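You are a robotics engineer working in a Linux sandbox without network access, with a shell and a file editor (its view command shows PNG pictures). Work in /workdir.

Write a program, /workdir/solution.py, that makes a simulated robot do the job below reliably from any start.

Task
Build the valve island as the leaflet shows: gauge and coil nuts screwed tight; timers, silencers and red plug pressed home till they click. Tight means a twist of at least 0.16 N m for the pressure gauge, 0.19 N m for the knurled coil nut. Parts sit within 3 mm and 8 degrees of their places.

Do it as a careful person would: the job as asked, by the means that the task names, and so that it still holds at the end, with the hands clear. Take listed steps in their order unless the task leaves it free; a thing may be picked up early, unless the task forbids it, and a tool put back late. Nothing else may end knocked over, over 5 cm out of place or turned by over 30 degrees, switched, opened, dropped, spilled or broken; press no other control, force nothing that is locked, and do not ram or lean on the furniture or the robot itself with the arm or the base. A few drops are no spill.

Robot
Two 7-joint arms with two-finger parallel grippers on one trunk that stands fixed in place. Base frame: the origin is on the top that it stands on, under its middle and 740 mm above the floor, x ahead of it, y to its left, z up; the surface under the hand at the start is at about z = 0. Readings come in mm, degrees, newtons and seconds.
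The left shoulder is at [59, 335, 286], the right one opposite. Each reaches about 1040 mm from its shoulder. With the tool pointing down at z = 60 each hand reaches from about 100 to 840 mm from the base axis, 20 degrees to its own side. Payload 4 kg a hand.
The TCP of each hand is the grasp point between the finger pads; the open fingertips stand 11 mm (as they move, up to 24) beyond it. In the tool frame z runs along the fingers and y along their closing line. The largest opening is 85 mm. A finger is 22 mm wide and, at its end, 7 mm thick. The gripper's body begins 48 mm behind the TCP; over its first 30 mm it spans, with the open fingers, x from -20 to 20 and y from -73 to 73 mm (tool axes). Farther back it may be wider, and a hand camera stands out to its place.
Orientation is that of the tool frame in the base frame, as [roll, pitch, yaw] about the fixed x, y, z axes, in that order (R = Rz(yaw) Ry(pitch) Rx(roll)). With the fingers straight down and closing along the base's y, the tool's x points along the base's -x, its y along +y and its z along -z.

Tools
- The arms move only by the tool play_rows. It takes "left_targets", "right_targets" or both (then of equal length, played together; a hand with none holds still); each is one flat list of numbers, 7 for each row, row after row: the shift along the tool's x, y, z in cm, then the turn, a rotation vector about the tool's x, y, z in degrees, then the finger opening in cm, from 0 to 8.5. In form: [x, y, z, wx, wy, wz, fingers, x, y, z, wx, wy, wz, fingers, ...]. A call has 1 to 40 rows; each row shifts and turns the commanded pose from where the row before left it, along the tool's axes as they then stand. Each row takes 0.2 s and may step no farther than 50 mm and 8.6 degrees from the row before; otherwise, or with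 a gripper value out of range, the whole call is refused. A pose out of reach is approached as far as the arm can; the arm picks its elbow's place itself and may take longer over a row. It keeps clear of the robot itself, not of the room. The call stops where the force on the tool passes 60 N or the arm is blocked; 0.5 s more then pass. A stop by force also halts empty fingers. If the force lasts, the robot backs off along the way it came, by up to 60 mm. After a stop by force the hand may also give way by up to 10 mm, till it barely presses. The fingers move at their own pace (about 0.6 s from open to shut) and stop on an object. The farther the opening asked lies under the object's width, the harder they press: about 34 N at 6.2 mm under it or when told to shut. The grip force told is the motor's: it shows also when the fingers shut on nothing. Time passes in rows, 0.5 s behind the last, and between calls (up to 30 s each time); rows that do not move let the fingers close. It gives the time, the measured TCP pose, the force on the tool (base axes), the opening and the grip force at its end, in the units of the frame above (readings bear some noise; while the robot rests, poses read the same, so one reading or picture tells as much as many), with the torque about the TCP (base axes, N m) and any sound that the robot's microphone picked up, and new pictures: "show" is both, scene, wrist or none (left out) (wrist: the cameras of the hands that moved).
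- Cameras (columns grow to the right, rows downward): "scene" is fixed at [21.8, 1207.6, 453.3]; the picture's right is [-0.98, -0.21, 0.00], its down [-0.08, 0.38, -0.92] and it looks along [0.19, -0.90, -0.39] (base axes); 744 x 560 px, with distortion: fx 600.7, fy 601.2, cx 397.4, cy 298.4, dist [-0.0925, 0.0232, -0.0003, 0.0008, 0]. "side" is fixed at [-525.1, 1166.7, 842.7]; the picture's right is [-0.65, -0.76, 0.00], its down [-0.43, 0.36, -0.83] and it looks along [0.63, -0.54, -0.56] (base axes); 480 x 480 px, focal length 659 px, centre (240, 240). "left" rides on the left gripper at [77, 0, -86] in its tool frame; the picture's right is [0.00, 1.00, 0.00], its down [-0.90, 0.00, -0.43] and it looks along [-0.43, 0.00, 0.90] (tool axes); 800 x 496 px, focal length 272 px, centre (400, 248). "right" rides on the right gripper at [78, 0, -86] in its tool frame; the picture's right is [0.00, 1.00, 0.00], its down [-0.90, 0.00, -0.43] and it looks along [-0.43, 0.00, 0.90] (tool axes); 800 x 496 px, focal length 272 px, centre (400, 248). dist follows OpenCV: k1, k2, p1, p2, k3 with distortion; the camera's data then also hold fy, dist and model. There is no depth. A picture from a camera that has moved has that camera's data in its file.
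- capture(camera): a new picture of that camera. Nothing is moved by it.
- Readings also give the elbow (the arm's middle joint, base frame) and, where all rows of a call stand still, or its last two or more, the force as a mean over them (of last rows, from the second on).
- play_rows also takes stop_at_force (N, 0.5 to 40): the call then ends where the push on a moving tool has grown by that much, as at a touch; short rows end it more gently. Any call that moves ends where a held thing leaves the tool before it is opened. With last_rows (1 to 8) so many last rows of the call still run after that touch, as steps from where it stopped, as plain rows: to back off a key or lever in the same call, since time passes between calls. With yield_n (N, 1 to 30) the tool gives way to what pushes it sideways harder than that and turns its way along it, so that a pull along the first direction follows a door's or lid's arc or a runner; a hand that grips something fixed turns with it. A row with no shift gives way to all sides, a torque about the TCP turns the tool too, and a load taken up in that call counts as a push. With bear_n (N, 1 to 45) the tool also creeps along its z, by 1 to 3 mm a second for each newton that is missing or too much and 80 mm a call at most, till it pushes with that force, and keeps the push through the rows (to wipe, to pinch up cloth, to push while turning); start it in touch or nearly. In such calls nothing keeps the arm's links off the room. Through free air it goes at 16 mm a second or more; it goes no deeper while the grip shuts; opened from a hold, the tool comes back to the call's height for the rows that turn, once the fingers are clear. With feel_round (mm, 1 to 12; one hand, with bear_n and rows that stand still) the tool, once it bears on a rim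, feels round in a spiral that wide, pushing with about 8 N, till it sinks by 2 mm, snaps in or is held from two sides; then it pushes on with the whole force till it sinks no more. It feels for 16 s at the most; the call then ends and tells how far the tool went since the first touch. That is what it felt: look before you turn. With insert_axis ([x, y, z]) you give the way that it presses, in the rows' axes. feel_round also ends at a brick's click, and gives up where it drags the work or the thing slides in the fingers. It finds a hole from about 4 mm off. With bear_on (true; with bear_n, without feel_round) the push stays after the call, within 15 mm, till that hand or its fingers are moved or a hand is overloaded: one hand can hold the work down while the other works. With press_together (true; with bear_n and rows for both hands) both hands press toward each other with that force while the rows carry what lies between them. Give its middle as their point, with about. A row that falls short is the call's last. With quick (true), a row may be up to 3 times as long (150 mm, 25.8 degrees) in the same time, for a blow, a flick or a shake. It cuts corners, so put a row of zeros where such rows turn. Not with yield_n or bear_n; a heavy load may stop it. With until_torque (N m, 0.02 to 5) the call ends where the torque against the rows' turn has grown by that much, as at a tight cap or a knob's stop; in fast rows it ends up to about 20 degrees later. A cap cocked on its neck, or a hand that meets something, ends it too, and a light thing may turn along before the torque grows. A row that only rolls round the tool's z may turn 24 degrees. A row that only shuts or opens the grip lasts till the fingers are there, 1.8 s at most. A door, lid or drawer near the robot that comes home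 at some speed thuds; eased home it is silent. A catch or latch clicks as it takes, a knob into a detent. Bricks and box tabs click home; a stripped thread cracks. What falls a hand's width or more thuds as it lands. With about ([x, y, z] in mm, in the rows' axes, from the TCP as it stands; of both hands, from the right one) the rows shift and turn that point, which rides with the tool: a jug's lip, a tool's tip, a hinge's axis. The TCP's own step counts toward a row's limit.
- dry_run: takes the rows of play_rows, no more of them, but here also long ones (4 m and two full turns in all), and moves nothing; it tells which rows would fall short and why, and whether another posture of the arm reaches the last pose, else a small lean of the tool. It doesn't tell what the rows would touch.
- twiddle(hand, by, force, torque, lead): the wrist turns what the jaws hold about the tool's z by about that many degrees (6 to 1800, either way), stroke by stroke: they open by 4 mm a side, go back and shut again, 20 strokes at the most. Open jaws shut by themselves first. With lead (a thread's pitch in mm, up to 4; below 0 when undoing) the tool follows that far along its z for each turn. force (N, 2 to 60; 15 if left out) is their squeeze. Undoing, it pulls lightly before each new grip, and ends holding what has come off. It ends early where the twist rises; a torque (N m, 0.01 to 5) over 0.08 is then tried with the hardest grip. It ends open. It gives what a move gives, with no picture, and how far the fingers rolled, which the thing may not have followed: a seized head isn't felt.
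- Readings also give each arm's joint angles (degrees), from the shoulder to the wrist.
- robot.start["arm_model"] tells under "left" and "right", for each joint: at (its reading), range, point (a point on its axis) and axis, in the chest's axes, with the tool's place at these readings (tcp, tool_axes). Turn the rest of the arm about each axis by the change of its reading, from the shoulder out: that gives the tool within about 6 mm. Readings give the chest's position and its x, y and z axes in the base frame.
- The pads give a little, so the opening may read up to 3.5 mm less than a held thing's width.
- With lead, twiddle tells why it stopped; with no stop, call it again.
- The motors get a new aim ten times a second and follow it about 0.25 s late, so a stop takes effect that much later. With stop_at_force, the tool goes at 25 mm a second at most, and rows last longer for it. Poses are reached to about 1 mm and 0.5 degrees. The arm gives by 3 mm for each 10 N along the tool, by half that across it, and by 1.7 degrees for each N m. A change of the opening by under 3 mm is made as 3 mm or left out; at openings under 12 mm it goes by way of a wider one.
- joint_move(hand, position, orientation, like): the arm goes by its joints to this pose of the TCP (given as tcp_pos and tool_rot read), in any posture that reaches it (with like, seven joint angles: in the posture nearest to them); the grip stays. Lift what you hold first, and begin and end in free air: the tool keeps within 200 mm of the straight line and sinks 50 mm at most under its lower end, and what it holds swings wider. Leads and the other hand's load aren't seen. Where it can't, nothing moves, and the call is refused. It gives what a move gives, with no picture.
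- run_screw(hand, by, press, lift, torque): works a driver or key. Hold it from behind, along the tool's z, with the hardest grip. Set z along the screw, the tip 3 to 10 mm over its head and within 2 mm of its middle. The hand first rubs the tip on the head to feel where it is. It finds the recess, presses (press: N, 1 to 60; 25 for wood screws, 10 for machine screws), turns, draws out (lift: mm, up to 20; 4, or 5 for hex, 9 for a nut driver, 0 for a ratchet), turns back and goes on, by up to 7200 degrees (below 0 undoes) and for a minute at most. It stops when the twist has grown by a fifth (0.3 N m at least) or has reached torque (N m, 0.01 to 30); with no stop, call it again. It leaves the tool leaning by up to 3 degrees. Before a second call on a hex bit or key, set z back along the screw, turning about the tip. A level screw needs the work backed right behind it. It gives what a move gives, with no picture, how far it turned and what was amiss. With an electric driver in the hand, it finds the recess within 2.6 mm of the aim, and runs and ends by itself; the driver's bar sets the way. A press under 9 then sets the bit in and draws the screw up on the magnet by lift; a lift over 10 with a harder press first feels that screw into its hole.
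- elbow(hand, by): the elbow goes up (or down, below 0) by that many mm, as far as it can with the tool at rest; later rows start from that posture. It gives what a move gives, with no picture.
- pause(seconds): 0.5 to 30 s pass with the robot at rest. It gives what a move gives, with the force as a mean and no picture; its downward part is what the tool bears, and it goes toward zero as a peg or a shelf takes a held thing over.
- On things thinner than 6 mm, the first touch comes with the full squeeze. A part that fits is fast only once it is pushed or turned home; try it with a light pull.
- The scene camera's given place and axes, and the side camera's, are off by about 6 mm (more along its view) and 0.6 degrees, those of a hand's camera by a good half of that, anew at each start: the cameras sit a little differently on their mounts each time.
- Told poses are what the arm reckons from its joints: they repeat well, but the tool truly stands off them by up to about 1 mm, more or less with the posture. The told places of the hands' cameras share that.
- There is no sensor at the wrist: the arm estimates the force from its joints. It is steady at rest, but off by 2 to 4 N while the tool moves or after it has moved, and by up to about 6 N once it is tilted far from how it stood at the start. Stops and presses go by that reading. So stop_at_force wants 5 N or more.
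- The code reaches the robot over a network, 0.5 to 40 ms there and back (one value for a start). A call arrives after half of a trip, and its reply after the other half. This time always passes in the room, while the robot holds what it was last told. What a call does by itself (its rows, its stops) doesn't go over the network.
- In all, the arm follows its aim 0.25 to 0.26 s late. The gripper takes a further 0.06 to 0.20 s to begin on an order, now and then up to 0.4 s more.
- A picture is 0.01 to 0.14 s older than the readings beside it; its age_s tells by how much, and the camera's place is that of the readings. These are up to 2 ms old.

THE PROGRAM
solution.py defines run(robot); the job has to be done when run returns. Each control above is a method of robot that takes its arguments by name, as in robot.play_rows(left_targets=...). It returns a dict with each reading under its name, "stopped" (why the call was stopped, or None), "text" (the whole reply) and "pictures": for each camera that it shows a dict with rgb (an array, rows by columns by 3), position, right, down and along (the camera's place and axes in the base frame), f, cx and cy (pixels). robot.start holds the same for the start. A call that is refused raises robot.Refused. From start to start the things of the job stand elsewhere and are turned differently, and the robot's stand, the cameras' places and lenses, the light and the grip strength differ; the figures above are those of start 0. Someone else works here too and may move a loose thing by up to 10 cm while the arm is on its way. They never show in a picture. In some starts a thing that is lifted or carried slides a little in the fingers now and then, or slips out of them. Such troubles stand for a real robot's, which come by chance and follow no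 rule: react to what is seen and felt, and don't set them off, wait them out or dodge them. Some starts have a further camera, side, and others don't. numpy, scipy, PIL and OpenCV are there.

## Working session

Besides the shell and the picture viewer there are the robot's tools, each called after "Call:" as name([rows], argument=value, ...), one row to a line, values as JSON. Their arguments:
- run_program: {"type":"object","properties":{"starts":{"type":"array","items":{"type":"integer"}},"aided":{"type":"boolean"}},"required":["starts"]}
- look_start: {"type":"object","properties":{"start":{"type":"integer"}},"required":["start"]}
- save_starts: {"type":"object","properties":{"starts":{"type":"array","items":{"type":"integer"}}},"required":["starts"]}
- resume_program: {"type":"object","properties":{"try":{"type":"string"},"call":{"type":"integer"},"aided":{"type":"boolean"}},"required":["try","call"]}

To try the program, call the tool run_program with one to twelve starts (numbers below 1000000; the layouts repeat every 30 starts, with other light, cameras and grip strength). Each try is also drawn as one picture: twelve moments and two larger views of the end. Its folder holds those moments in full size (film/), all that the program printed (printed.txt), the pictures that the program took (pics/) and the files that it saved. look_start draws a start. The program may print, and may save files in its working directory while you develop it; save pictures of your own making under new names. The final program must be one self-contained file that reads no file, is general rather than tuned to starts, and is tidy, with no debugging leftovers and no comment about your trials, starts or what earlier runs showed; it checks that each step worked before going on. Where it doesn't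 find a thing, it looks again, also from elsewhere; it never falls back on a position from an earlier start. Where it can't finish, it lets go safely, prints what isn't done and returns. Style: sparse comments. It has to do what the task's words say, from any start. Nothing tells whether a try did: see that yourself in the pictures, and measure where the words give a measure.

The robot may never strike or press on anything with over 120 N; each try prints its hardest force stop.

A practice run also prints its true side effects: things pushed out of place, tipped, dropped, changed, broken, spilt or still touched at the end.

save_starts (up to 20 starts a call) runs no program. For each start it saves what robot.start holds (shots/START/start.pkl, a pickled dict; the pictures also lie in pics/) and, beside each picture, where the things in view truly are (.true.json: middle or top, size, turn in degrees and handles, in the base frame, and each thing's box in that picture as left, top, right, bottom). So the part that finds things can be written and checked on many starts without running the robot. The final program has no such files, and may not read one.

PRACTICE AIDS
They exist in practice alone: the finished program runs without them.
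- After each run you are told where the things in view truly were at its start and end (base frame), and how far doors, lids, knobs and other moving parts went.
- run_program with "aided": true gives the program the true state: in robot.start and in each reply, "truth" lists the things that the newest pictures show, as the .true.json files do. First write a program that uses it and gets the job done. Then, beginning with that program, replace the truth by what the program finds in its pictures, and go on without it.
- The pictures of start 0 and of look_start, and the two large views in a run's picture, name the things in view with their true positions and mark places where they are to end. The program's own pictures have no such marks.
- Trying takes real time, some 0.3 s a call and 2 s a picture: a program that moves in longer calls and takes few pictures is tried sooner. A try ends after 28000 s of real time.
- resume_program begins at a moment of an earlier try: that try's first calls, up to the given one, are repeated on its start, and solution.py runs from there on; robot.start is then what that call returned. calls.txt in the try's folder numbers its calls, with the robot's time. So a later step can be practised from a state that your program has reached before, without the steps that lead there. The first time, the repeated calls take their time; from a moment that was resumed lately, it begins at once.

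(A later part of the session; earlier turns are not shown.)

Call:
run_program(starts=[31,37,42,43,44,47,51,57,58,34,38,36], aided=true)

```text
start 31: the program ran to its end; ended at 1000 s after 453 calls; force stops 0; side effects: none; picture: runs/031_start31/film.png
truly, at the start (base frame, mm): black solenoid coil middle [109.0, 98.0, 18.0], turned 115.0 degrees; black solenoid coil middle [438.0, 30.0, 18.0], turned 177.0 degrees; black solenoid coil middle [449.0, 136.0, 18.0], turned -104.0 degrees; bronze silencer middle [176.0, 344.0, 8.0], turned -68.0 degrees; bronze silencer middle [148.0, 216.0, 8.0], turned 5.0 degrees; red blanking plug middle [336.0, 220.0, 7.0], turned -124.0 degrees; pressure gauge middle [281.0, 447.0, 20.0], turned 179.0 degrees; knurled coil nut middle [178.0, -87.0, 7.0], turned 107.0 degrees; yellow cycle timer middle [368.0, 150.0, 15.0], turned 57.0 degrees; knurled coil nut middle [325.0, 74.0, 7.0], turned 92.0 degrees; yellow cycle timer middle [212.0, 77.0, 15.0], turned -4.0 degrees; knurled coil nut middle [267.0, 30.0, 7.0], turned 166.0 degrees; yellow cycle timer middle [409.0, 296.0, 15.0], turned -26.0 degrees; leaflet middle [610.0, 216.0, 133.0], turned -89.0 degrees; brass thumb nut middle [392.0, -100.0, 7.0], turned 180.0 degrees; brass anvil middle [331.0, -115.0, 8.0], turned -90.0 degrees
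truly, at the end (base frame, mm): black solenoid coil middle [286.0, 159.0, 50.0], turned -90.0 degrees; black solenoid coil middle [286.0, 215.0, 50.0], turned -90.0 degrees; black solenoid coil middle [287.0, 271.0, 50.0], turned -90.0 degrees; bronze silencer middle [217.0, 142.0, 46.0], turned -55.0 degrees; bronze silencer middle [217.0, 288.0, 46.0], turned -124.0 degrees; red blanking plug middle [217.0, 245.0, 37.0], turned -154.0 degrees; pressure gauge middle [217.0, 195.0, 45.0], turned -138.0 degrees; knurled coil nut middle [302.0, 271.0, 75.0], turned -158.0 degrees; yellow cycle timer middle [270.0, 159.0, 67.0], turned 90.0 degrees; knurled coil nut middle [302.0, 159.0, 75.0], turned -144.0 degrees; yellow cycle timer middle [270.0, 271.0, 67.0], turned -90.0 degrees; knurled coil nut middle [302.0, 215.0, 75.0], turned -129.0 degrees; yellow cycle timer middle [270.0, 215.0, 67.0], turned 91.0 degrees; small green gauge cup middle [392.0, -546.0, 38.0], turned -90.0 degrees; clamp sleeve middle [314.0, -580.0, 30.0], turned -90.0 degrees; clamp sleeve middle [314.0, -635.0, 30.0], turned -90.0 degrees
Trying again: the coil isn't where it was seen.
Trying again: the right hand didn't get to its place.

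start 37: the program ran to its end; ended at 928 s after 401 calls; force stops 0; side effects: none; picture: runs/031_start37/film.png
truly, at the start (base frame, mm): black solenoid coil middle [383.0, 604.0, 18.0], turned -27.0 degrees; black solenoid coil middle [197.0, 417.0, 18.0], turned -127.0 degrees; black solenoid coil middle [404.0, 437.0, 18.0], turned -105.0 degrees; bronze silencer middle [454.0, 577.0, 8.0], turned -129.0 degrees; bronze silencer middle [156.0, 788.0, 8.0], turned 24.0 degrees; red blanking plug middle [124.0, 602.0, 7.0], turned -121.0 degrees; pressure gauge middle [325.0, 691.0, 20.0], turned -1.0 degrees; knurled coil nut middle [161.0, 254.0, 7.0], turned 172.0 degrees; yellow cycle timer middle [298.0, 309.0, 15.0], turned 154.0 degrees; knurled coil nut middle [176.0, 596.0, 7.0], turned -68.0 degrees; yellow cycle timer middle [386.0, 506.0, 15.0], turned -162.0 degrees; knurled coil nut middle [23.0, 417.0, 7.0], turned -1.0 degrees; yellow cycle timer middle [301.0, 409.0, 15.0], turned 77.0 degrees; large red gauge cup middle [392.0, 116.0, 38.0], turned -90.0 degrees; grey console deck middle [393.0, -40.0, 5.0], turned -90.0 degrees; leaflet middle [614.0, -40.0, 133.0], turned -90.0 degrees
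truly, at the end (base frame, mm): black solenoid coil middle [287.0, 509.0, 50.0], turned -90.0 degrees; black solenoid coil middle [286.0, 565.0, 50.0], turned -90.0 degrees; black solenoid coil middle [286.0, 621.0, 50.0], turned -90.0 degrees; bronze silencer middle [217.0, 492.0, 47.0], turned -78.0 degrees; bronze silencer middle [217.0, 638.0, 46.0], turned 134.0 degrees; red blanking plug middle [124.0, 602.0, 7.0], turned -121.0 degrees; pressure gauge middle [217.0, 545.0, 45.0], turned 86.0 degrees; knurled coil nut middle [302.0, 509.0, 75.0], turned 172.0 degrees; yellow cycle timer middle [270.0, 565.0, 67.0], turned -90.0 degrees; knurled coil nut middle [302.0, 621.0, 75.0], turned 145.0 degrees; yellow cycle timer middle [270.0, 622.0, 67.0], turned -90.0 degrees; knurled coil nut middle [302.0, 565.0, 75.0], turned -59.0 degrees; yellow cycle timer middle [271.0, 509.0, 67.0], turned 90.0 degrees; leaflet middle [453.0, -725.0, 133.0], turned -90.0 degrees; clamp sleeve middle [314.0, -285.0, 30.0], turned -90.0 degrees
Trying again: there is no room to press the silencer.
Trying again: there is no room to press the silencer.
Trying again: there is no room to press the silencer.
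Trying again: there is no room to press the silencer.
Trying again: there is no room to press the silencer.
Trying again: there is no room to press the silencer.
Trying again: there is no room to press the silencer.
Trying again: there is no room to press the silencer.
Trying again: there is no room to press the silencer.
Not done: 1 of 2, silencer.
Not done: 1 of 1, red plug.

start 42: the program ran to its end; ended at 692 s after 305 calls; force stops 0; side effects: none; picture: runs/031_start42/film.png
truly, at the start (base frame, mm): black solenoid coil middle [33.0, 604.0, 18.0], turned -74.0 degrees; black solenoid coil middle [350.0, 488.0, 18.0], turned -75.0 degrees; black solenoid coil middle [48.0, 488.0, 18.0], turned -149.0 degrees; bronze silencer middle [184.0, 395.0, 8.0], turned 140.0 degrees; bronze silencer middle [420.0, 470.0, 8.0], turned 79.0 degrees; red blanking plug middle [129.0, 669.0, 7.0], turned -108.0 degrees; pressure gauge middle [371.0, 602.0, 19.0], turned 89.0 degrees; knurled coil nut middle [348.0, 367.0, 7.0], turned 144.0 degrees; yellow cycle timer middle [227.0, 331.0, 15.0], turned -99.0 degrees; knurled coil nut middle [149.0, 328.0, 7.0], turned -101.0 degrees; yellow cycle timer middle [410.0, 362.0, 15.0], turned -74.0 degrees; knurled coil nut middle [5.0, 240.0, 7.0], turned 106.0 degrees; yellow cycle timer middle [399.0, 554.0, 15.0], turned 31.0 degrees; large red gauge cup middle [342.0, 66.0, 38.0], turned -90.0 degrees; datum ball middle [342.0, 138.0, 22.0], turned 180.0 degrees; brass anvil middle [281.0, 115.0, 8.0], turned -90.0 degrees
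truly, at the end (base frame, mm): black solenoid coil middle [236.0, 459.0, 50.0], turned -90.0 degrees; black solenoid coil middle [236.0, 571.0, 50.0], turned -90.0 degrees; black solenoid coil middle [236.0, 515.0, 50.0], turned -91.0 degrees; bronze silencer middle [184.0, 395.0, 8.0], turned 140.0 degrees; bronze silencer middle [420.0, 470.0, 8.0], turned 79.0 degrees; red blanking plug middle [129.0, 669.0, 7.0], turned -108.0 degrees; pressure gauge middle [167.0, 495.0, 45.0], turned 94.0 degrees; knurled coil nut middle [252.0, 571.0, 75.0], turned 157.0 degrees; yellow cycle timer middle [227.0, 331.0, 15.0], turned -99.0 degrees; knurled coil nut middle [252.0, 515.0, 75.0], turned -58.0 degrees; yellow cycle timer middle [410.0, 362.0, 15.0], turned -74.0 degrees; knurled coil nut middle [252.0, 459.0, 82.0], turned 45.0 degrees; yellow cycle timer middle [399.0, 554.0, 15.0], turned 31.0 degrees; clamp sleeve middle [264.0, -335.0, 30.0], turned -90.0 degrees; leaflet middle [403.0, -775.0, 133.0], turned -90.0 degrees; blue clamp finger middle [342.0, -329.0, 5.0], turned -90.0 degrees
Trying again: the pressure gauge slipped out of the fingers.
Trying again: there is no room to turn the coil nut.
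Trying again: there is no room to turn the coil nut.
Trying again: there is no room to turn the coil nut.
Trying again: there is no room to turn the coil nut.
Trying again: there is no room to turn the coil nut.
Trying again: there is no room to turn the coil nut.
Trying again: there is no room to turn the coil nut.
Trying again: there is no room to turn the coil nut.
Not done: 1 of 3, coil nut.
Not done: 3 of 3, timer.
Not done: 2 of 2, silencer.
Not done: 1 of 1, red plug.

start 43: the program ran to its end; ended at 1286 s after 494 calls; force stops 0; side effects: none; picture: runs/031_start43/film.png
truly, at the start (base frame, mm): black solenoid coil middle [393.0, 192.0, 18.0], turned 11.0 degrees; black solenoid coil middle [241.0, -12.0, 18.0], turned -147.0 degrees; black solenoid coil middle [408.0, 390.0, 18.0], turned 28.0 degrees; bronze silencer middle [169.0, 340.0, 8.0], turned -41.0 degrees; bronze silencer middle [138.0, 302.0, 8.0], turned 86.0 degrees; red blanking plug middle [174.0, 94.0, 7.0], turned 175.0 degrees; pressure gauge middle [119.0, 119.0, 19.0], turned -48.0 degrees; knurled coil nut middle [84.0, 200.0, 7.0], turned 93.0 degrees; yellow cycle timer middle [288.0, 112.0, 15.0], turned 63.0 degrees; knurled coil nut middle [398.0, 111.0, 7.0], turned -55.0 degrees; yellow cycle timer middle [395.0, 5.0, 15.0], turned 67.0 degrees; knurled coil nut middle [287.0, 252.0, 7.0], turned 156.0 degrees; yellow cycle timer middle [57.0, 90.0, 15.0], turned -80.0 degrees; brass thumb nut middle [342.0, -100.0, 7.0], turned 180.0 degrees; leaflet middle [564.0, 215.0, 133.0], turned -90.0 degrees; brass anvil middle [281.0, -115.0, 8.0], turned -90.0 degrees
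truly, at the end (base frame, mm): black solenoid coil middle [236.0, 215.0, 50.0], turned -90.0 degrees; black solenoid coil middle [236.0, 159.0, 50.0], turned -90.0 degrees; black solenoid coil middle [236.0, 271.0, 50.0], turned -90.0 degrees; bronze silencer middle [167.0, 288.0, 46.0], turned 50.0 degrees; bronze silencer middle [167.0, 142.0, 46.0], turned -114.0 degrees; red blanking plug middle [167.0, 245.0, 37.0], turned -113.0 degrees; pressure gauge middle [167.0, 195.0, 45.0], turned -34.0 degrees; knurled coil nut middle [252.0, 159.0, 75.0], turned 63.0 degrees; yellow cycle timer middle [220.0, 271.0, 67.0], turned 90.0 degrees; knurled coil nut middle [252.0, 215.0, 75.0], turned -10.0 degrees; yellow cycle timer middle [220.0, 159.0, 67.0], turned 90.0 degrees; knurled coil nut middle [252.0, 271.0, 75.0], turned 82.0 degrees; yellow cycle timer middle [220.0, 215.0, 67.0], turned -90.0 degrees; small green gauge cup middle [342.0, -546.0, 38.0], turned -90.0 degrees; clamp sleeve middle [264.0, -580.0, 30.0], turned -90.0 degrees; leaflet middle [564.0, -390.0, 133.0], turned -90.0 degrees
Trying again: the right hand didn't get to its place.
Trying again: the silencer isn't between the fingers.
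Trying again: the coil isn't where it was seen.
Trying again: the coil isn't where it was seen.
Trying again: the right hand didn't get to its place.

start 44: the program ran to its end; ended at 827 s after 378 calls; force stops 0; side effects: none; picture: runs/031_start44/film.png
truly, at the start (base frame, mm): black solenoid coil middle [140.0, 694.0, 18.0], turned -138.0 degrees; black solenoid coil middle [413.0, 518.0, 18.0], turned 65.0 degrees; black solenoid coil middle [282.0, 356.0, 18.0], turned 2.0 degrees; bronze silencer middle [225.0, 798.0, 8.0], turned 175.0 degrees; bronze silencer middle [164.0, 551.0, 8.0], turned 159.0 degrees; red blanking plug middle [338.0, 624.0, 7.0], turned -146.0 degrees; pressure gauge middle [409.0, 692.0, 20.0], turned 180.0 degrees; knurled coil nut middle [358.0, 449.0, 7.0], turned -57.0 degrees; yellow cycle timer middle [194.0, 383.0, 15.0], turned 112.0 degrees; knurled coil nut middle [216.0, 287.0, 7.0], turned -119.0 degrees; yellow cycle timer middle [116.0, 462.0, 15.0], turned -155.0 degrees; knurled coil nut middle [267.0, 265.0, 7.0], turned 29.0 degrees; yellow cycle timer middle [477.0, 585.0, 15.0], turned 145.0 degrees; large red gauge cup middle [392.0, 116.0, 38.0], turned -90.0 degrees; grey console deck middle [393.0, -40.0, 5.0], turned -90.0 degrees; blue riser middle [270.0, 160.0, 32.0], turned -90.0 degrees
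truly, at the end (base frame, mm): black solenoid coil middle [287.0, 621.0, 50.0], turned -90.0 degrees; black solenoid coil middle [286.0, 508.0, 50.0], turned -90.0 degrees; black solenoid coil middle [286.0, 565.0, 50.0], turned -90.0 degrees; bronze silencer middle [217.0, 492.0, 46.0], turned -59.0 degrees; bronze silencer middle [217.0, 638.0, 46.0], turned 132.0 degrees; red blanking plug middle [217.0, 595.0, 37.0], turned 153.0 degrees; pressure gauge middle [217.0, 545.0, 45.0], turned -115.0 degrees; knurled coil nut middle [302.0, 509.0, 75.0], turned 19.0 degrees; yellow cycle timer middle [271.0, 621.0, 67.0], turned -90.0 degrees; knurled coil nut middle [302.0, 621.0, 75.0], turned -58.0 degrees; yellow cycle timer middle [270.0, 508.0, 67.0], turned 90.0 degrees; knurled coil nut middle [302.0, 565.0, 75.0], turned 91.0 degrees; yellow cycle timer middle [270.0, 565.0, 67.0], turned 91.0 degrees; leaflet middle [453.0, -725.0, 133.0], turned -90.0 degrees; clamp sleeve middle [314.0, -285.0, 30.0], turned -90.0 degrees

start 47: the program ran to its end; ended at 1319 s after 549 calls; force stops 0; side effects: none; picture: runs/031_start47/film.png
truly, at the start (base frame, mm): black solenoid coil middle [311.0, 307.0, 18.0], turned 9.0 degrees; black solenoid coil middle [402.0, 218.0, 18.0], turned -101.0 degrees; black solenoid coil middle [246.0, 15.0, 18.0], turned 126.0 degrees; bronze silencer middle [117.0, 138.0, 8.0], turned -157.0 degrees; bronze silencer middle [124.0, 440.0, 8.0], turned 177.0 degrees; red blanking plug middle [279.0, 435.0, 7.0], turned 100.0 degrees; pressure gauge middle [174.0, 446.0, 20.0], turned 180.0 degrees; knurled coil nut middle [407.0, 12.0, 7.0], turned -25.0 degrees; yellow cycle timer middle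 [292.0, 136.0, 15.0], turned 132.0 degrees; knurled coil nut middle [281.0, -65.0, 7.0], turned -81.0 degrees; yellow cycle timer middle [236.0, 328.0, 15.0], turned -1.0 degrees; knurled coil nut middle [288.0, 200.0, 7.0], turned 139.0 degrees; yellow cycle timer middle [193.0, -48.0, 15.0], turned 15.0 degrees; brass thumb nut middle [342.0, -100.0, 7.0], turned -180.0 degrees; brass anvil middle [281.0, -115.0, 8.0], turned -90.0 degrees; datum ball middle [342.0, -162.0, 22.0], turned -180.0 degrees
truly, at the end (base frame, mm): black solenoid coil middle [236.0, 215.0, 50.0], turned -90.0 degrees; black solenoid coil middle [236.0, 159.0, 50.0], turned -90.0 degrees; black solenoid coil middle [236.0, 271.0, 50.0], turned -90.0 degrees; bronze silencer middle [167.0, 142.0, 46.0], turned -48.0 degrees; bronze silencer middle [167.0, 288.0, 46.0], turned 50.0 degrees; red blanking plug middle [249.0, 44.0, 7.0], turned 60.0 degrees; pressure gauge middle [167.0, 195.0, 45.0], turned -101.0 degrees; knurled coil nut middle [252.0, 271.0, 75.0], turned -108.0 degrees; yellow cycle timer middle [220.0, 159.0, 67.0], turned 90.0 degrees; knurled coil nut middle [252.0, 159.0, 75.0], turned -64.0 degrees; yellow cycle timer middle [220.0, 215.0, 67.0], turned -90.0 degrees; knurled coil nut middle [252.0, 215.0, 75.0], turned -25.0 degrees; yellow cycle timer middle [219.0, 271.0, 67.0], turned 90.0 degrees; small green gauge cup middle [342.0, -546.0, 38.0], turned -90.0 degrees; clamp sleeve middle [264.0, -580.0, 30.0], turned -90.0 degrees; leaflet middle [564.0, -390.0, 133.0], turned -90.0 degrees
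Trying again: the timer slipped out of the fingers.
Trying again: the right hand didn't get to its place.
Trying again: there is no place to put the red plug.
Trying again: there is no place to put the red plug.
Trying again: there is no place to put the red plug.
Trying again: there is no place to put the red plug.
Trying again: there is no place to put the red plug.
Trying again: there is no place to put the red plug.
Trying again: there is no place to put the red plug.
Not done: 1 of 1, red plug.

start 51: the program ran to its end; ended at 921 s after 430 calls; force stops 0; side effects: none; picture: runs/031_start51/film.png
truly, at the start (base frame, mm): black solenoid coil middle [424.0, 648.0, 18.0], turned 151.0 degrees; black solenoid coil middle [52.0, 677.0, 18.0], turned 2.0 degrees; black solenoid coil middle [357.0, 536.0, 18.0], turned 141.0 degrees; bronze silencer middle [243.0, 812.0, 8.0], turned -21.0 degrees; bronze silencer middle [326.0, 405.0, 8.0], turned -3.0 degrees; red blanking plug middle [273.0, 678.0, 11.0], turned 13.0 degrees; pressure gauge middle [447.0, 563.0, 19.0], turned -110.0 degrees; knurled coil nut middle [200.0, 418.0, 7.0], turned -64.0 degrees; yellow cycle timer middle [97.0, 523.0, 15.0], turned 167.0 degrees; knurled coil nut middle [221.0, 302.0, 7.0], turned -91.0 degrees; yellow cycle timer middle [434.0, 449.0, 15.0], turned 46.0 degrees; knurled coil nut middle [282.0, 417.0, 7.0], turned -179.0 degrees; yellow cycle timer middle [427.0, 312.0, 15.0], turned 83.0 degrees; large red gauge cup middle [392.0, 116.0, 38.0], turned -90.0 degrees; grey console deck middle [393.0, -40.0, 5.0], turned -90.0 degrees; blue riser middle [270.0, 160.0, 32.0], turned -90.0 degrees
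truly, at the end (base frame, mm): black solenoid coil middle [287.0, 621.0, 50.0], turned -90.0 degrees; black solenoid coil middle [287.0, 509.0, 50.0], turned -90.0 degrees; black solenoid coil middle [286.0, 565.0, 50.0], turned -90.0 degrees; bronze silencer middle [217.0, 492.0, 46.0], turned -64.0 degrees; bronze silencer middle [217.0, 638.0, 46.0], turned 138.0 degrees; red blanking plug middle [217.0, 595.0, 37.0], turned -76.0 degrees; pressure gauge middle [217.0, 545.0, 45.0], turned -124.0 degrees; knurled coil nut middle [302.0, 509.0, 75.0], turned -47.0 degrees; yellow cycle timer middle [271.0, 565.0, 67.0], turned 90.0 degrees; knurled coil nut middle [302.0, 621.0, 75.0], turned -29.0 degrees; yellow cycle timer middle [271.0, 509.0, 67.0], turned 90.0 degrees; knurled coil nut middle [302.0, 565.0, 75.0], turned -133.0 degrees; yellow cycle timer middle [271.0, 621.0, 67.0], turned 91.0 degrees; leaflet middle [453.0, -725.0, 133.0], turned -90.0 degrees; clamp sleeve middle [314.0, -285.0, 30.0], turned -90.0 degrees
Trying again: the red plug slipped out of the fingers.

start 57: the program ran to its end; ended at 1004 s after 471 calls; force stops 0; side effects: none; picture: runs/031_start57/film.png
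truly, at the start (base frame, mm): black solenoid coil middle [299.0, 658.0, 18.0], turned 54.0 degrees; black solenoid coil middle [96.0, 445.0, 18.0], turned 43.0 degrees; black solenoid coil middle [-39.0, 397.0, 18.0], turned -46.0 degrees; bronze silencer middle [309.0, 554.0, 8.0], turned 36.0 degrees; bronze silencer middle [28.0, 736.0, 8.0], turned -71.0 degrees; red blanking plug middle [117.0, 776.0, 7.0], turned -15.0 degrees; pressure gauge middle [41.0, 600.0, 19.0], turned -92.0 degrees; knurled coil nut middle [187.0, 354.0, 7.0], turned -109.0 degrees; yellow cycle timer middle [350.0, 466.0, 15.0], turned -180.0 degrees; knurled coil nut middle [260.0, 349.0, 7.0], turned -52.0 degrees; yellow cycle timer middle [319.0, 342.0, 15.0], turned -35.0 degrees; knurled coil nut middle [191.0, 288.0, 7.0], turned 148.0 degrees; yellow cycle timer middle [369.0, 636.0, 15.0], turned 95.0 degrees; leaflet middle [514.0, 565.0, 133.0], turned -90.0 degrees; leaflet middle [514.0, -40.0, 133.0], turned -90.0 degrees; large red gauge cup middle [292.0, 116.0, 38.0], turned -90.0 degrees
truly, at the end (base frame, mm): black solenoid coil middle [186.0, 621.0, 50.0], turned -90.0 degrees; black solenoid coil middle [186.0, 508.0, 50.0], turned -90.0 degrees; black solenoid coil middle [186.0, 565.0, 50.0], turned -90.0 degrees; bronze silencer middle [117.0, 492.0, 46.0], turned 166.0 degrees; bronze silencer middle [117.0, 638.0, 46.0], turned -177.0 degrees; red blanking plug middle [117.0, 595.0, 37.0], turned -150.0 degrees; pressure gauge middle [117.0, 545.0, 45.0], turned 29.0 degrees; knurled coil nut middle [202.0, 509.0, 75.0], turned -30.0 degrees; yellow cycle timer middle [171.0, 566.0, 67.0], turned -90.0 degrees; knurled coil nut middle [202.0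, 621.0, 75.0], turned -20.0 degrees; yellow cycle timer middle [170.0, 508.0, 67.0], turned -91.0 degrees; knurled coil nut middle [202.0, 565.0, 75.0], turned -135.0 degrees; yellow cycle timer middle [170.0, 621.0, 67.0], turned 89.0 degrees; leaflet middle [353.0, -725.0, 133.0], turned -90.0 degrees; clamp sleeve middle [214.0, -285.0, 30.0], turned -90.0 degrees
Trying again: the coil slipped out of the fingers.

start 58: the program ran to its end; ended at 1110 s after 490 calls; force stops 0; side effects: none; picture: runs/031_start58/film.png
truly, at the start (base frame, mm): black solenoid coil middle [114.0, 235.0, 18.0], turned -48.0 degrees; black solenoid coil middle [349.0, 262.0, 18.0], turned 165.0 degrees; black solenoid coil middle [360.0, 443.0, 18.0], turned 108.0 degrees; bronze silencer middle [287.0, 458.0, 8.0], turned -74.0 degrees; bronze silencer middle [241.0, 435.0, 8.0], turned -22.0 degrees; red blanking plug middle [423.0, 245.0, 7.0], turned 12.0 degrees; pressure gauge middle [301.0, 341.0, 20.0], turned 1.0 degrees; knurled coil nut middle [97.0, 63.0, 7.0], turned 14.0 degrees; yellow cycle timer middle [357.0, 114.0, 15.0], turned -169.0 degrees; knurled coil nut middle [136.0, 110.0, 7.0], turned 76.0 degrees; yellow cycle timer middle [416.0, 109.0, 15.0], turned -4.0 degrees; knurled coil nut middle [338.0, 178.0, 7.0], turned -46.0 degrees; yellow cycle timer middle [214.0, 13.0, 15.0], turned -5.0 degrees; brass thumb nut middle [342.0, -100.0, 7.0], turned -180.0 degrees; brass anvil middle [281.0, -115.0, 8.0], turned -90.0 degrees; datum ball middle [342.0, -162.0, 22.0], turned -180.0 degrees
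truly, at the end (base frame, mm): black solenoid coil middle [236.0, 159.0, 50.0], turned -89.0 degrees; black solenoid coil middle [236.0, 271.0, 50.0], turned -90.0 degrees; black solenoid coil middle [236.0, 215.0, 50.0], turned -90.0 degrees; bronze silencer middle [167.0, 142.0, 46.0], turned -173.0 degrees; bronze silencer middle [167.0, 288.0, 46.0], turned 37.0 degrees; red blanking plug middle [167.0, 245.0, 37.0], turned -164.0 degrees; pressure gauge middle [167.0, 195.0, 45.0], turned -79.0 degrees; knurled coil nut middle [252.0, 271.0, 75.0], turned -60.0 degrees; yellow cycle timer middle [220.0, 159.0, 67.0], turned -90.0 degrees; knurled coil nut middle [252.0, 215.0, 75.0], turned 62.0 degrees; yellow cycle timer middle [220.0, 215.0, 67.0], turned 90.0 degrees; knurled coil nut middle [252.0, 159.0, 75.0], turned 31.0 degrees; yellow cycle timer middle [220.0, 271.0, 67.0], turned 90.0 degrees; small green gauge cup middle [342.0, -546.0, 38.0], turned -90.0 degrees; clamp sleeve middle [264.0, -580.0, 30.0], turned -90.0 degrees; leaflet middle [564.0, -390.0, 133.0], turned -90.0 degrees

start 34: the program ran to its end; ended at 1001 s after 432 calls; force stops 0; side effects: none; picture: runs/031_start34/film.png
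truly, at the start (base frame, mm): black solenoid coil middle [357.0, 200.0, 18.0], turned -12.0 degrees; black solenoid coil middle [102.0, -21.0, 18.0], turned 67.0 degrees; black solenoid coil middle [114.0, 64.0, 18.0], turned 10.0 degrees; bronze silencer middle [416.0, 414.0, 8.0], turned 52.0 degrees; bronze silencer middle [225.0, 431.0, 8.0], turned 180.0 degrees; red blanking plug middle [350.0, 119.0, 7.0], turned 22.0 degrees; pressure gauge middle [217.0, 347.0, 19.0], turned 75.0 degrees; knurled coil nut middle [298.0, 139.0, 7.0], turned 36.0 degrees; yellow cycle timer middle [271.0, 9.0, 15.0], turned -121.0 degrees; knurled coil nut middle [351.0, -20.0, 7.0], turned 102.0 degrees; yellow cycle timer middle [203.0, 40.0, 15.0], turned -174.0 degrees; knurled coil nut middle [289.0, 291.0, 7.0], turned 91.0 degrees; yellow cycle timer middle [98.0, 229.0, 15.0], turned 24.0 degrees; brass thumb nut middle [342.0, -100.0, 7.0], turned 180.0 degrees; brass anvil middle [281.0, -115.0, 8.0], turned -90.0 degrees; datum ball middle [342.0, -162.0, 22.0], turned 180.0 degrees
truly, at the end (base frame, mm): black solenoid coil middle [236.0, 271.0, 50.0], turned -90.0 degrees; black solenoid coil middle [236.0, 215.0, 50.0], turned -90.0 degrees; black solenoid coil middle [236.0, 159.0, 50.0], turned -90.0 degrees; bronze silencer middle [167.0, 142.0, 46.0], turned -80.0 degrees; bronze silencer middle [167.0, 288.0, 46.0], turned 87.0 degrees; red blanking plug middle [167.0, 245.0, 37.0], turned -161.0 degrees; pressure gauge middle [167.0, 195.0, 45.0], turned 90.0 degrees; knurled coil nut middle [252.0, 215.0, 75.0], turned -40.0 degrees; yellow cycle timer middle [220.0, 271.0, 67.0], turned -91.0 degrees; knurled coil nut middle [252.0, 159.0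, 75.0], turned 101.0 degrees; yellow cycle timer middle [220.0, 159.0, 67.0], turned -90.0 degrees; knurled coil nut middle [252.0, 271.0, 75.0], turned 60.0 degrees; yellow cycle timer middle [220.0, 215.0, 67.0], turned 90.0 degrees; small green gauge cup middle [342.0, -546.0, 38.0], turned -90.0 degrees; clamp sleeve middle [264.0, -580.0, 30.0], turned -90.0 degrees; leaflet middle [564.0, -390.0, 133.0], turned -90.0 degrees

start 38: the program ran to its end; ended at 1052 s after 478 calls; force stops 0; side effects: none; picture: runs/031_start38/film.png
truly, at the start (base frame, mm): black solenoid coil middle [442.0, 266.0, 18.0], turned 85.0 degrees; black solenoid coil middle [474.0, -77.0, 18.0], turned -177.0 degrees; black solenoid coil middle [448.0, 85.0, 18.0], turned -136.0 degrees; bronze silencer middle [178.0, 397.0, 8.0], turned -139.0 degrees; bronze silencer middle [344.0, 183.0, 8.0], turned -107.0 degrees; red blanking plug middle [466.0, 374.0, 7.0], turned 165.0 degrees; pressure gauge middle [130.0, 264.0, 19.0], turned 170.0 degrees; knurled coil nut middle [130.0, 186.0, 7.0], turned -62.0 degrees; yellow cycle timer middle [113.0, -52.0, 15.0], turned -37.0 degrees; knurled coil nut middle [372.0, -30.0, 7.0], turned -158.0 degrees; yellow cycle timer middle [245.0, -22.0, 15.0], turned 6.0 degrees; knurled coil nut middle [402.0, 155.0, 7.0], turned -59.0 degrees; yellow cycle timer middle [97.0, 127.0, 15.0], turned 5.0 degrees; leaflet middle [614.0, 165.0, 133.0], turned -90.0 degrees; brass thumb nut middle [392.0, -150.0, 7.0], turned -180.0 degrees; brass anvil middle [331.0, -165.0, 8.0], turned -90.0 degrees
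truly, at the end (base frame, mm): black solenoid coil middle [286.0, 221.0, 50.0], turned -90.0 degrees; black solenoid coil middle [286.0, 165.0, 50.0], turned -91.0 degrees; black solenoid coil middle [286.0, 109.0, 50.0], turned -89.0 degrees; bronze silencer middle [217.0, 238.0, 46.0], turned -153.0 degrees; bronze silencer middle [217.0, 92.0, 46.0], turned 150.0 degrees; red blanking plug middle [217.0, 195.0, 37.0], turned -34.0 degrees; pressure gauge middle [217.0, 145.0, 45.0], turned -116.0 degrees; knurled coil nut middle [302.0, 221.0, 75.0], turned -88.0 degrees; yellow cycle timer middle [270.0, 165.0, 67.0], turned -90.0 degrees; knurled coil nut middle [302.0, 165.0, 75.0], turned -140.0 degrees; yellow cycle timer middle [270.0, 109.0, 67.0], turned 90.0 degrees; knurled coil nut middle [302.0, 109.0, 75.0], turned -70.0 degrees; yellow cycle timer middle [270.0, 221.0, 67.0], turned -90.0 degrees; small green gauge cup middle [392.0, -596.0, 38.0], turned -90.0 degrees; clamp sleeve middle [314.0, -630.0, 30.0], turned -90.0 degrees; grey console deck middle [393.0, -440.0, 5.0], turned -90.0 degrees
Trying again: the coil isn't where it was seen.
Trying again: the timer slipped out of the fingers.
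Trying again: the red plug slipped out of the fingers.

start 36: the program ran to its end; ended at 1082 s after 481 calls; force stops 0; side effects: none; picture: runs/031_start36/film.png
truly, at the start (base frame, mm): black solenoid coil middle [239.0, 12.0, 18.0], turned -31.0 degrees; black solenoid coil middle [106.0, 131.0, 18.0], turned 9.0 degrees; black solenoid coil middle [84.0, 244.0, 18.0], turned 69.0 degrees; bronze silencer middle [369.0, 356.0, 8.0], turned 69.0 degrees; bronze silencer middle [326.0, 334.0, 8.0], turned -103.0 degrees; red blanking plug middle [408.0, 219.0, 7.0], turned -11.0 degrees; pressure gauge middle [325.0, 229.0, 19.0], turned 84.0 degrees; knurled coil nut middle [281.0, 105.0, 7.0], turned -104.0 degrees; yellow cycle timer middle [143.0, -49.0, 15.0], turned 13.0 degrees; knurled coil nut middle [306.0, 38.0, 7.0], turned 74.0 degrees; yellow cycle timer middle [297.0, 169.0, 15.0], turned -93.0 degrees; knurled coil nut middle [173.0, 52.0, 7.0], turned 145.0 degrees; yellow cycle timer middle [368.0, 143.0, 15.0], turned -113.0 degrees; leaflet middle [564.0, 215.0, 133.0], turned -90.0 degrees; brass thumb nut middle [342.0, -100.0, 7.0], turned 180.0 degrees; brass anvil middle [281.0, -115.0, 8.0], turned -90.0 degrees
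truly, at the end (base frame, mm): black solenoid coil middle [237.0, 159.0, 50.0], turned -89.0 degrees; black solenoid coil middle [236.0, 271.0, 50.0], turned -90.0 degrees; black solenoid coil middle [236.0, 215.0, 50.0], turned -90.0 degrees; bronze silencer middle [167.0, 288.0, 46.0], turned 74.0 degrees; bronze silencer middle [167.0, 142.0, 46.0], turned -71.0 degrees; red blanking plug middle [167.0, 245.0, 37.0], turned -152.0 degrees; pressure gauge middle [167.0, 195.0, 45.0], turned 140.0 degrees; knurled coil nut middle [252.0, 215.0, 75.0], turned -113.0 degrees; yellow cycle timer middle [220.0, 271.0, 67.0], turned 90.0 degrees; knurled coil nut middle [252.0, 159.0, 75.0], turned 110.0 degrees; yellow cycle timer middle [220.0, 215.0, 67.0], turned -90.0 degrees; knurled coil nut middle [252.0, 271.0, 75.0], turned 135.0 degrees; yellow cycle timer middle [220.0, 158.0, 67.0], turned -90.0 degrees; small green gauge cup middle [342.0, -546.0, 38.0], turned -90.0 degrees; clamp sleeve middle [264.0, -580.0, 30.0], turned -90.0 degrees; leaflet middle [564.0, -390.0, 133.0], turned -90.0 degrees
Trying again: the pressure gauge isn't between the fingers.
```

```bash
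cd /workdir; for r in runs/031_start*; do echo -n "$(basename $r) F=$(grep -E '^stroke' $r/log.txt | sed -n 3p | awk '{print $8}'): "; grep '^PROBE' $r/log.txt | sed 's/PROBE //; s/pressure gauge/G/; s/coil nut/N/; s/\.0*//g' | awk '{printf "%s %s>%s  ", $1,$3,$4}'; echo; done; n=$(grep -n '!!' runs/031_start37/log.txt | head -1 | cut -d: -f1); sed -n "$((n-48)),$((n+1))p" runs/031_start37/log.txt | grep -v '^      judged' | cut -c1-230
```

```text
031_start31 F=30.50: G [-138]>[-138]  N [-143]>[-144]  N [-129]>[-129]  N [-157]>[-158]  
031_start34 F=41.00: G [90]>[90]  N [-39]>[-40]  N [102]>[101]  N [61]>[60]  
031_start36 F=28.20: G [140]>[140]  N [111]>[110]  N [136]>[135]  N [-112]>[-113]  
031_start37 F=34.70: G [86]>[86]  N [146]>[145]  N [-58]>[-59]  N [173]>[172]  
031_start38 F=32.30: G [-116]>[-116]  N [-69]>[-70]  N [-139]>[-140]  N [-87]>[-88]  
031_start42 F=40.90: G [94]>[94]  N [158]>[157]  N [-57]>[-58]  
031_start43 F=41.30: G [-34]>[-34]  N [-9]>[-10]  N [64]>[63]  N [83]>[82]  
031_start44 F=38.50: G [-115]>[-115]  N [20]>[19]  N [92]>[91]  N [-57]>[-58]  
031_start47 F=35.00: G [-101]>[-101]  N [-63]>[-64]  N [-24]>[-25]  N [-107]>[-108]  
031_start51 F=34.80: G [-124]>[-124]  N [-132]>[-133]  N [-28]>[-29]  N [-46]>[-47]  
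031_start57 F=35.90: G [29]>[29]  N [-20]>[-20]  N [-29]>[-30]  N [-135]>[-135]  
031_start58 F=38.80: G [-79]>[-79]  N [32]>[31]  N [-59]>[-60]  N [63]>[62]  
  rests 0:0.46 0:0.46 1:0.13
confirm silencer [-1.78,-0.59,-0.06] 1.60 0.46
   . 375 t893 r n1 [439.9,556.7,65.8] e [1.2,-0.4,-0.1] 0.2 F [0.3,4.4,1.2] Tz -0.33 w 25.50 q [79,84,27,32,35,13,-70]
   . 376 t895 r n6 [440.2,555.7,35.5] e [1.5,-1.4,-2.4] 0.4 F [1.3,4.3,0.5] Tz -0.16 w 25.50 q [79,87,30,30,34,12,-73]
   . 377 t896 r n2 [438.2,557.4,28.8] e [-0.5,0.3,-0.1] 0.4 F [2.1,4.1,0.2] Tz -0.03 w 25.50 q [79,88,30,29,34,13,-73]
   . 378 t897 r n1 [438.8,556.6,24.0] e [0.1,-0.5,0.1] 0.4 F [1.8,3.6,0.1] Tz -0.26 w 25.50 q [79,89,30,29,34,13,-74]
   . 379 t898 r n1 [438.4,556.8,24.4] e [-0.3,-0.3,0.5] 0.4 F [2.3,3.7,0.9] Tz -0.20 w 15.60 q [79,89,30,29,34,13,-74]
put True <[217.7, 492.5, 21.2] z[-0.0, -0.0, 1.0] x[1.0, -0.0, 0.0]> cost 13.20 <[222.0, 476.1, 69.7] z[-0.13, 0.48, -0.87] x[0.22, -0.84, -0.5]> [73.0,68.0,42.0,21.0,46.0,137.0]
   . 380 t904 r n26 [223.1,476.6,96.7] e [1.1,0.5,3.0] 0.5 F [1.1,1.8,0.8] Tz -0.05 w 15.60 q [73,66,0,41,-20,48,-137]
view 47 <[223.1, 476.6, 96.7] z[-0.13, 0.49, -0.86] x[0.22, -0.83, -0.51]> [-0.08,0.12,0.03] [0.03,-1.95,-0.28]
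   truth in hand [-0.85,1.85,-0.61] -76.00 3
in hand [-0.68,0.14,-0.75] [0.07,-0.38,-0.04] [9.54,4.18,9.1,7.15,8.33,9.03] 
local base [-0.33,-0.99,0.12] 0.49
   . 382 t904 r n1 [222.3,475.9,94.2] e [0.3,-0.2,0.5] 0.4 F [1.4,0.7,0.0] Tz 0.20 w 15.60 q [73,67,0,39,-20,50,-138]
   . 383 t906 r n3 [222.4,475.3,86.9] e [0.3,0.1,-0.1] 0.3 F [1.2,0.7,0.2] Tz 0.17 w 15.60 q [73,67,0,40,-20,49,-138]
   . 384 t907 r n2 [221.9,475.6,84.7] e [-0.1,0.4,1.2] 0.4 F [0.8,1.6,2.2] Tz 0.13 w 15.60 q [73,67,0,40,-21,49,-137]
   . 385 t908 r n10 [222.2,475.1,83.2] e [0.1,-0.0,10.2] 0.5 F [0.9,1.4,0.9] Tz 0.13 w 15.60 q [73,68,0,40,-20,49,-138] STOP the force on the tool changed by as 
enter [0.11,-0.29,2.13] 
   . 386 t911 r n9 [222.1,475.2,74.0] e [0.0,-0.2,0.9] 0.2 F [1.3,0.7,-0.1] Tz 0.16 w 15.60 q [73,68,0,40,-21,48,-137]
enter [0.05,-0.0,-7.01] 
   . 387 t914 r n12 [221.9,476.6,71.4] e [-0.2,1.4,13.6] 1.1 F [0.7,-5.0,12.1] Tz 0.03 w 15.60 q [72,68,-1,42,-21,45,-136]
   . 388 t915 r n1 [221.9,476.6,71.4] e [0.0,0.0,0.0] 0.0 F [0.7,-4.6,11.8] Tz 0.02 w 15.60 q [72,68,-1,42,-21,45,-136]
let go at 2.72 False
   . 389 t916 r n1 [221.8,476.1,71.5] e [-0.1,-0.5,0.1] 0.1 F [1.1,0.7,0.9] Tz 0.07 w 21.10 q [72,68,-1,43,-21,45,-136]
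   . 390 t917 r n2 [220.7,476.7,113.9] e [-1.2,0.1,-12.5] 1.0 F [1.3,1.2,-0.4] Tz 0.42 w 21.10 q [73,66,1,39,-20,52,-139]
view 48 <[220.7, 476.7, 113.9] z[-0.13, 0.48, -0.87] x[0.22, -0.84, -0.5]> [0.04,0.06,-0.0] [0.32,-1.88,-0.63]
local base [-0.66,-0.86,-0.33] 0.50
height silencer [0.58,0.08,3.45] 0.05 0.40
trouble 
!! Trying again: there is no room to press the silencer.
   . 392 t919 r n2 [220.6,476.2,169.5] e [-0.1,-0.5,0.6] 0.1 F [2.0,1.3,0.4] Tz 0.14 w 21.10 q [73,63,2,34,-20,59,-141]
```

```bash
cd /workdir && n=$(grep -n '!! Trying again: there' runs/031_start42/log.txt | head -1 | cut -d: -f1); sed -n "$((n-34)),$((n+6))p" runs/031_start42/log.txt | grep -v '^      judged' | cut -c1-210; echo; echo ======; n=$(grep -n '!! Trying again: there' runs/031_start47/log.txt | head -1 | cut -d: -f1); sed -n "$((n-130)),$((n+8))p" runs/031_start47/log.txt | grep -v '^      judged' | grep -v '^   \. '| cut -c1-230
```

```text
  rests 0:0.68 0:0.68 1:0.12 2:0.37
confirm coil nut [0.6,-1.09,-0.08] 179.89 0.68
   . 288 t658 r n1 [10.1,231.1,70.7] e [-0.6,2.0,-0.9] 0.8 F [-2.6,0.0,-1.3] Tz -0.12 w 35.60 q [72,42,-21,110,-35,5,69]
   . 289 t660 r n6 [9.8,229.1,44.5] e [-0.9,0.0,0.9] 0.6 F [-2.1,-0.4,0.2] Tz -0.08 w 35.60 q [70,46,-24,111,-34,1,70]
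   . 290 t660 r n2 [10.9,228.0,34.2] e [0.2,-1.1,-0.4] 0.6 F [-1.6,-0.7,0.8] Tz 0.06 w 35.60 q [69,48,-26,111,-33,-1,71]
   . 291 t661 r n1 [10.8,229.6,30.0] e [0.1,0.5,0.4] 0.6 F [-1.8,-0.1,0.0] Tz -0.05 w 35.60 q [69,49,-26,111,-33,-2,71]
   . 292 t662 r n1 [10.9,229.6,29.9] e [0.2,0.5,0.3] 0.6 F [-1.8,0.1,-0.3] Tz -0.03 w 24.00 q [69,49,-26,111,-33,-2,71]
put True <[252.5, 459.0, 68.1] z[-0.0, -0.0, 1.0] x[1.0, -0.0, 0.0]> cost 35.90 <[252.5, 447.3, 98.0] z[0.0, 0.5, -0.87] x[0.0, 0.87, 0.5]> [73.0,60.0,54.0,14.0,38.0,-26.0]
   . 293 t664 r n5 [10.9,230.2,230.1] e [0.0,0.6,0.1] 0.1 F [-0.7,0.0,-0.9] Tz -0.12 w 24.00 q [84,23,-3,101,-28,33,54]
   . 294 t667 r n10 [271.4,-75.9,331.3] e [-0.7,1.4,1.3] 0.3 F [-0.7,-0.4,-1.5] Tz -0.13 w 24.00 q [35,2,14,108,-31,77,107]
   . 295 t673 r n1 [271.8,-77.2,330.0] e [-0.3,0.1,0.0] 0.2 F [-0.3,-0.5,-1.3] Tz 0.09 w 24.00 q [47,3,-3,99,0,78,0]
   . 296 t676 r n15 [254.7,448.3,120.8] e [2.2,1.0,1.5] 0.4 F [-2.5,-0.3,1.0] Tz -0.12 w 24.00 q [68,60,-12,53,3,39,16]
view 40 <[254.7, 448.3, 120.8] z[0.01, 0.5, -0.86] x[0.0, 0.86, 0.5]> [-0.09,0.17,0.06] [0.69,-0.11,0.43]
   truth in hand [0.1,-0.01,0.02] 75.00 1
in hand [0.16,-0.0,0.15] [-0.03,0.25,-0.01] [12.68,3.72,12.62,8.9,9.11,2.33] 
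local base [-0.21,-0.16,-0.39] 0.49
   . 298 t677 r n1 [254.2,447.1,118.7] e [1.7,-0.2,-0.6] 0.4 F [-2.9,0.0,-0.9] Tz -0.19 w 24.00 q [68,60,-12,53,3,39,16]
   . 299 t678 r n3 [251.9,446.4,112.4] e [-0.2,-0.6,-0.5] 0.3 F [-1.7,0.6,-0.8] Tz -0.11 w 24.00 q [68,60,-12,53,3,38,16]
   . 300 t679 r n2 [252.5,446.9,110.2] e [0.3,-0.1,0.8] 0.4 F [-1.9,0.9,-1.3] Tz -0.08 w 24.00 q [68,60,-12,53,3,38,16]
   . 301 t681 r n6 [252.1,447.2,105.6] e [-0.0,0.2,2.5] 0.3 F [-2.5,-2.9,2.2] Tz -0.16 w 24.00 q [68,60,-12,54,3,38,16]
enter [-0.12,0.25,-1.33] 
   . 302 t683 r n5 [246.3,448.9,105.7] e [0.1,0.2,2.7] 0.5 F [-3.0,-1.5,2.6] Tz 0.08 w 24.00 q [84,60,10,53,3,39,-23]
let go at 8.10 False
   . 303 t684 r n1 [246.6,449.1,102.9] e [0.4,0.4,-0.1] 0.3 F [-1.7,0.1,-0.9] Tz 0.04 w 34.10 q [84,60,10,52,3,40,-23]
trouble 
!! Trying again: there is no room to turn the coil nut.
   . 304 t685 r n2 [246.3,448.6,157.9] e [0.1,-0.1,-0.1] 0.3 F [-2.2,0.2,-0.6] Tz -0.04 w 34.10 q [82,57,5,49,8,46,-25]
== checkpoint 304 fitted 6 cpu 71
trouble 
!! Trying again: there is no room to turn the coil nut.
trouble 
!! Trying again: there is no room to turn the coil nut.

======
pick left silencer [124.42,439.25,7.8] cost 113.17 <[124.7, 445.1, 26.7] z[-0.02, -0.5, -0.87] x[0.04, 0.87, -0.5]> [75.0,40.0,138.0,-12.0,32.0,-1.0] None 49 5
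view 71 <[233.2, 228.8, 219.5] z[-0.22, -0.13, -0.97] x[0.84, 0.49, -0.26]> [0.09,-0.02,0.03] [-0.75,0.15,-0.27]
view 72 <[224.1, 191.3, 219.6] z[-0.13, 0.22, -0.97] x[0.47, -0.84, -0.26]> [0.0,-0.14,0.04] [-0.43,0.76,-0.01]
view 73 <[186.3, 200.9, 219.2] z[0.23, 0.13, -0.97] x[-0.83, -0.49, -0.26]> [0.01,-0.11,0.03] [-0.05,0.35,0.14]
view 74 <[220.3, 195.9, 219.9] z[0.0, -0.0, -1.0] x[-0.5, 0.87, -0.0]> [0.03,-0.03,0.05] [-0.56,0.16,0.16]
view 75 <[229.1, 180.9, 131.4] z[-0.0, 0.01, -1.0] x[-0.5, 0.87, 0.01]> [0.03,-0.06,0.07] [-0.58,0.03,-0.23]
view 76 <[199.3, 208.9, 139.6] z[-0.22, -0.13, -0.97] x[0.84, 0.48, -0.26]> [0.08,0.01,0.07] [-0.78,-0.1,0.15]
view 77 <[216.0, 226.0, 138.4] z[0.13, 0.22, -0.97] x[-0.49, -0.83, -0.26]> [-0.02,-0.01,0.04] [-0.04,0.64,0.09]
  guesses [0.2,0.2,0.52,0.2,0.52,0.52,0.16,0.26,0.52,0.22,0.52,0.52]
calibrated <[209.9, 215.1, -0.3] z[-0.0, 0.0, 1.0] x[1.0, -0.0, 0.0]> -0.15 [2.95,2.77,4.17] [-0.33,-0.08,0.17] 0.52 [201.9,194.83,176.26]
view 78 <[124.2, 444.5, 81.3] z[-0.02, -0.5, -0.87] x[0.03, 0.87, -0.5]> [0.1,0.03,0.02] [-0.33,-0.07,0.05]
  rests 0:0.42 0:0.42 1:0.01
confirm silencer [0.16,-0.29,0.02] 0.37 0.42
put False <[263.2, -37.3, 7.8] z[0.87, 0.5, 0.0] x[-0.0, -0.0, 1.0]> cost 79.69 <[282.3, -21.6, 26.5] z[-0.0, 0.0, -1.0] x[0.5, -0.87, -0.0]> [-58.0,39.0,112.0,-0.0,29.0,2.0]
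view 79 <[282.5, -21.9, 74.0] z[0.0, -0.01, -1.0] x[0.5, -0.86, 0.01]> [-0.04,-0.03,0.03] [-0.21,0.61,-0.1]
   truth in hand [0.42,-0.46,0.67] 119.00 90
in hand [-0.08,0.62,0.04] [-0.06,0.0,-0.1] [19.21,18.02,19.35,15.44,14.66,12.55] 
== checkpoint 518 fitted 11 cpu 217
pick left silencer [284.99,-25.72,7.79] cost 33.32 <[303.6, -14.9, 27.6] z[-0.61, -0.36, -0.71] x[-0.62, -0.35, 0.71]> [-28.0,55.0,97.0,-43.0,63.0,154.0] None 15.40 10
view 80 <[303.5, -15.2, 82.6] z[-0.61, -0.36, -0.7] x[-0.61, -0.35, 0.71]> [0.03,0.01,0.02] [-0.29,0.27,-0.14]
  rests 0:0.21 0:0.51 1:0.13
confirm silencer [2.34,-2.6,0.1] 0.21 0.51
put True <[166.9, 288.1, 21.1] z[-0.0, 0.0, 1.0] x[1.0, -0.0, 0.0]> cost 18.19 <[176.7, 305.1, 67.0] z[-0.35, -0.61, -0.71] x[0.36, 0.61, -0.71]> [36.0,42.0,138.0,-24.0,45.0,0.0]
view 81 <[175.4, 304.7, 91.0] z[-0.35, -0.61, -0.7] x[0.35, 0.61, -0.71]> [0.11,-0.02,0.01] [-0.62,0.15,0.05]
   truth in hand [0.46,1.37,-1.53] 50.00 0
in hand [0.33,0.03,0.77] [0.02,1.7,-0.02] [11.6,7.26,3.55,4.31,9.15,7.81] 
local base [0.07,-0.93,-0.05] 0.44
enter [-0.48,-0.03,-7.67] 
let go at -3.20 True
== checkpoint 536 fitted 12 cpu 218
pick left red plug [281.42,420.44,6.51] cost 110.44 <[276.6, 440.7, 28.6] z[0.03, -0.14, -0.99] x[-0.23, 0.96, -0.14]> [36.0,31.0,142.0,-35.0,13.0,-32.0] None 13 5
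view 82 <[276.0, 441.3, 83.4] z[0.03, -0.14, -0.99] x[-0.23, 0.96, -0.14]> [0.01,-0.01,0.08] [-0.49,0.02,-0.08]
  rests 0:0.44 0:0.44 1:0.13
confirm red plug [0.38,0.17,-0.04] 1.44 0.44
put False <[220.7, 57.9, 6.4] z[0.87, -0.5, 0.0] x[-0.0, 0.0, 1.0]> cost 81.06 <[252.8, 39.4, 29.2] z[-0.12, 0.07, -0.99] x[0.86, -0.5, -0.14]> [-54.0,37.0,118.0,-6.0,32.0,-18.0]
view 83 <[253.3, 39.0, 74.5] z[-0.12, 0.07, -0.99] x[0.86, -0.49, -0.14]> [0.03,-0.08,0.06] [-0.54,0.61,-0.02]
   truth in hand [13.07,-7.48,0.27] 99.00 90
in hand [-0.13,0.14,1.04] [0.04,39.83,0.07] [2.51,1.94,1.93,1.28,2.3,4.0] SLID
put False <[302.0, 313.5, 6.4] z[0.5, -0.87, 0.0] x[-0.0, 0.0, 1.0]> cost 1085.29 <[324.9, 271.9, 10.8] z[-0.22, 0.73, -0.65] x[0.5, -0.49, -0.72]> [-40.0,57.0,107.0,28.0,63.0,-11.0]
trouble 
!! Trying again: there is no place to put the red plug.
put False <[302.0, 313.5, 6.4] z[0.5, -0.87, 0.0] x[-0.0, 0.0, 1.0]> cost 1085.29 <[324.9, 271.9, 10.8] z[-0.22, 0.73, -0.65] x[0.5, -0.49, -0.72]> [-40.0,57.0,107.0,28.0,63.0,-11.0]
== checkpoint 546 fitted 12 cpu 221
put False <[302.0, 313.5, 6.4] z[0.5, -0.87, 0.0] x[-0.0, 0.0, 1.0]> cost 1085.29 <[324.9, 271.9, 10.8] z[-0.22, 0.73, -0.65] x[0.5, -0.49, -0.72]> [-40.0,57.0,107.0,28.0,63.0,-11.0]
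trouble 
!! Trying again: there is no place to put the red plug.
put False <[302.0, 313.5, 6.4] z[0.5, -0.87, 0.0] x[-0.0, 0.0, 1.0]> cost 1085.29 <[324.9, 271.9, 10.8] z[-0.22, 0.73, -0.65] x[0.5, -0.49, -0.72]> [-40.0,57.0,107.0,28.0,63.0,-11.0]
put False <[302.0, 313.5, 6.4] z[0.5, -0.87, 0.0] x[-0.0, 0.0, 1.0]> cost 1085.29 <[324.9, 271.9, 10.8] z[-0.22, 0.73, -0.65] x[0.5, -0.49, -0.72]> [-40.0,57.0,107.0,28.0,63.0,-11.0]
trouble 
```

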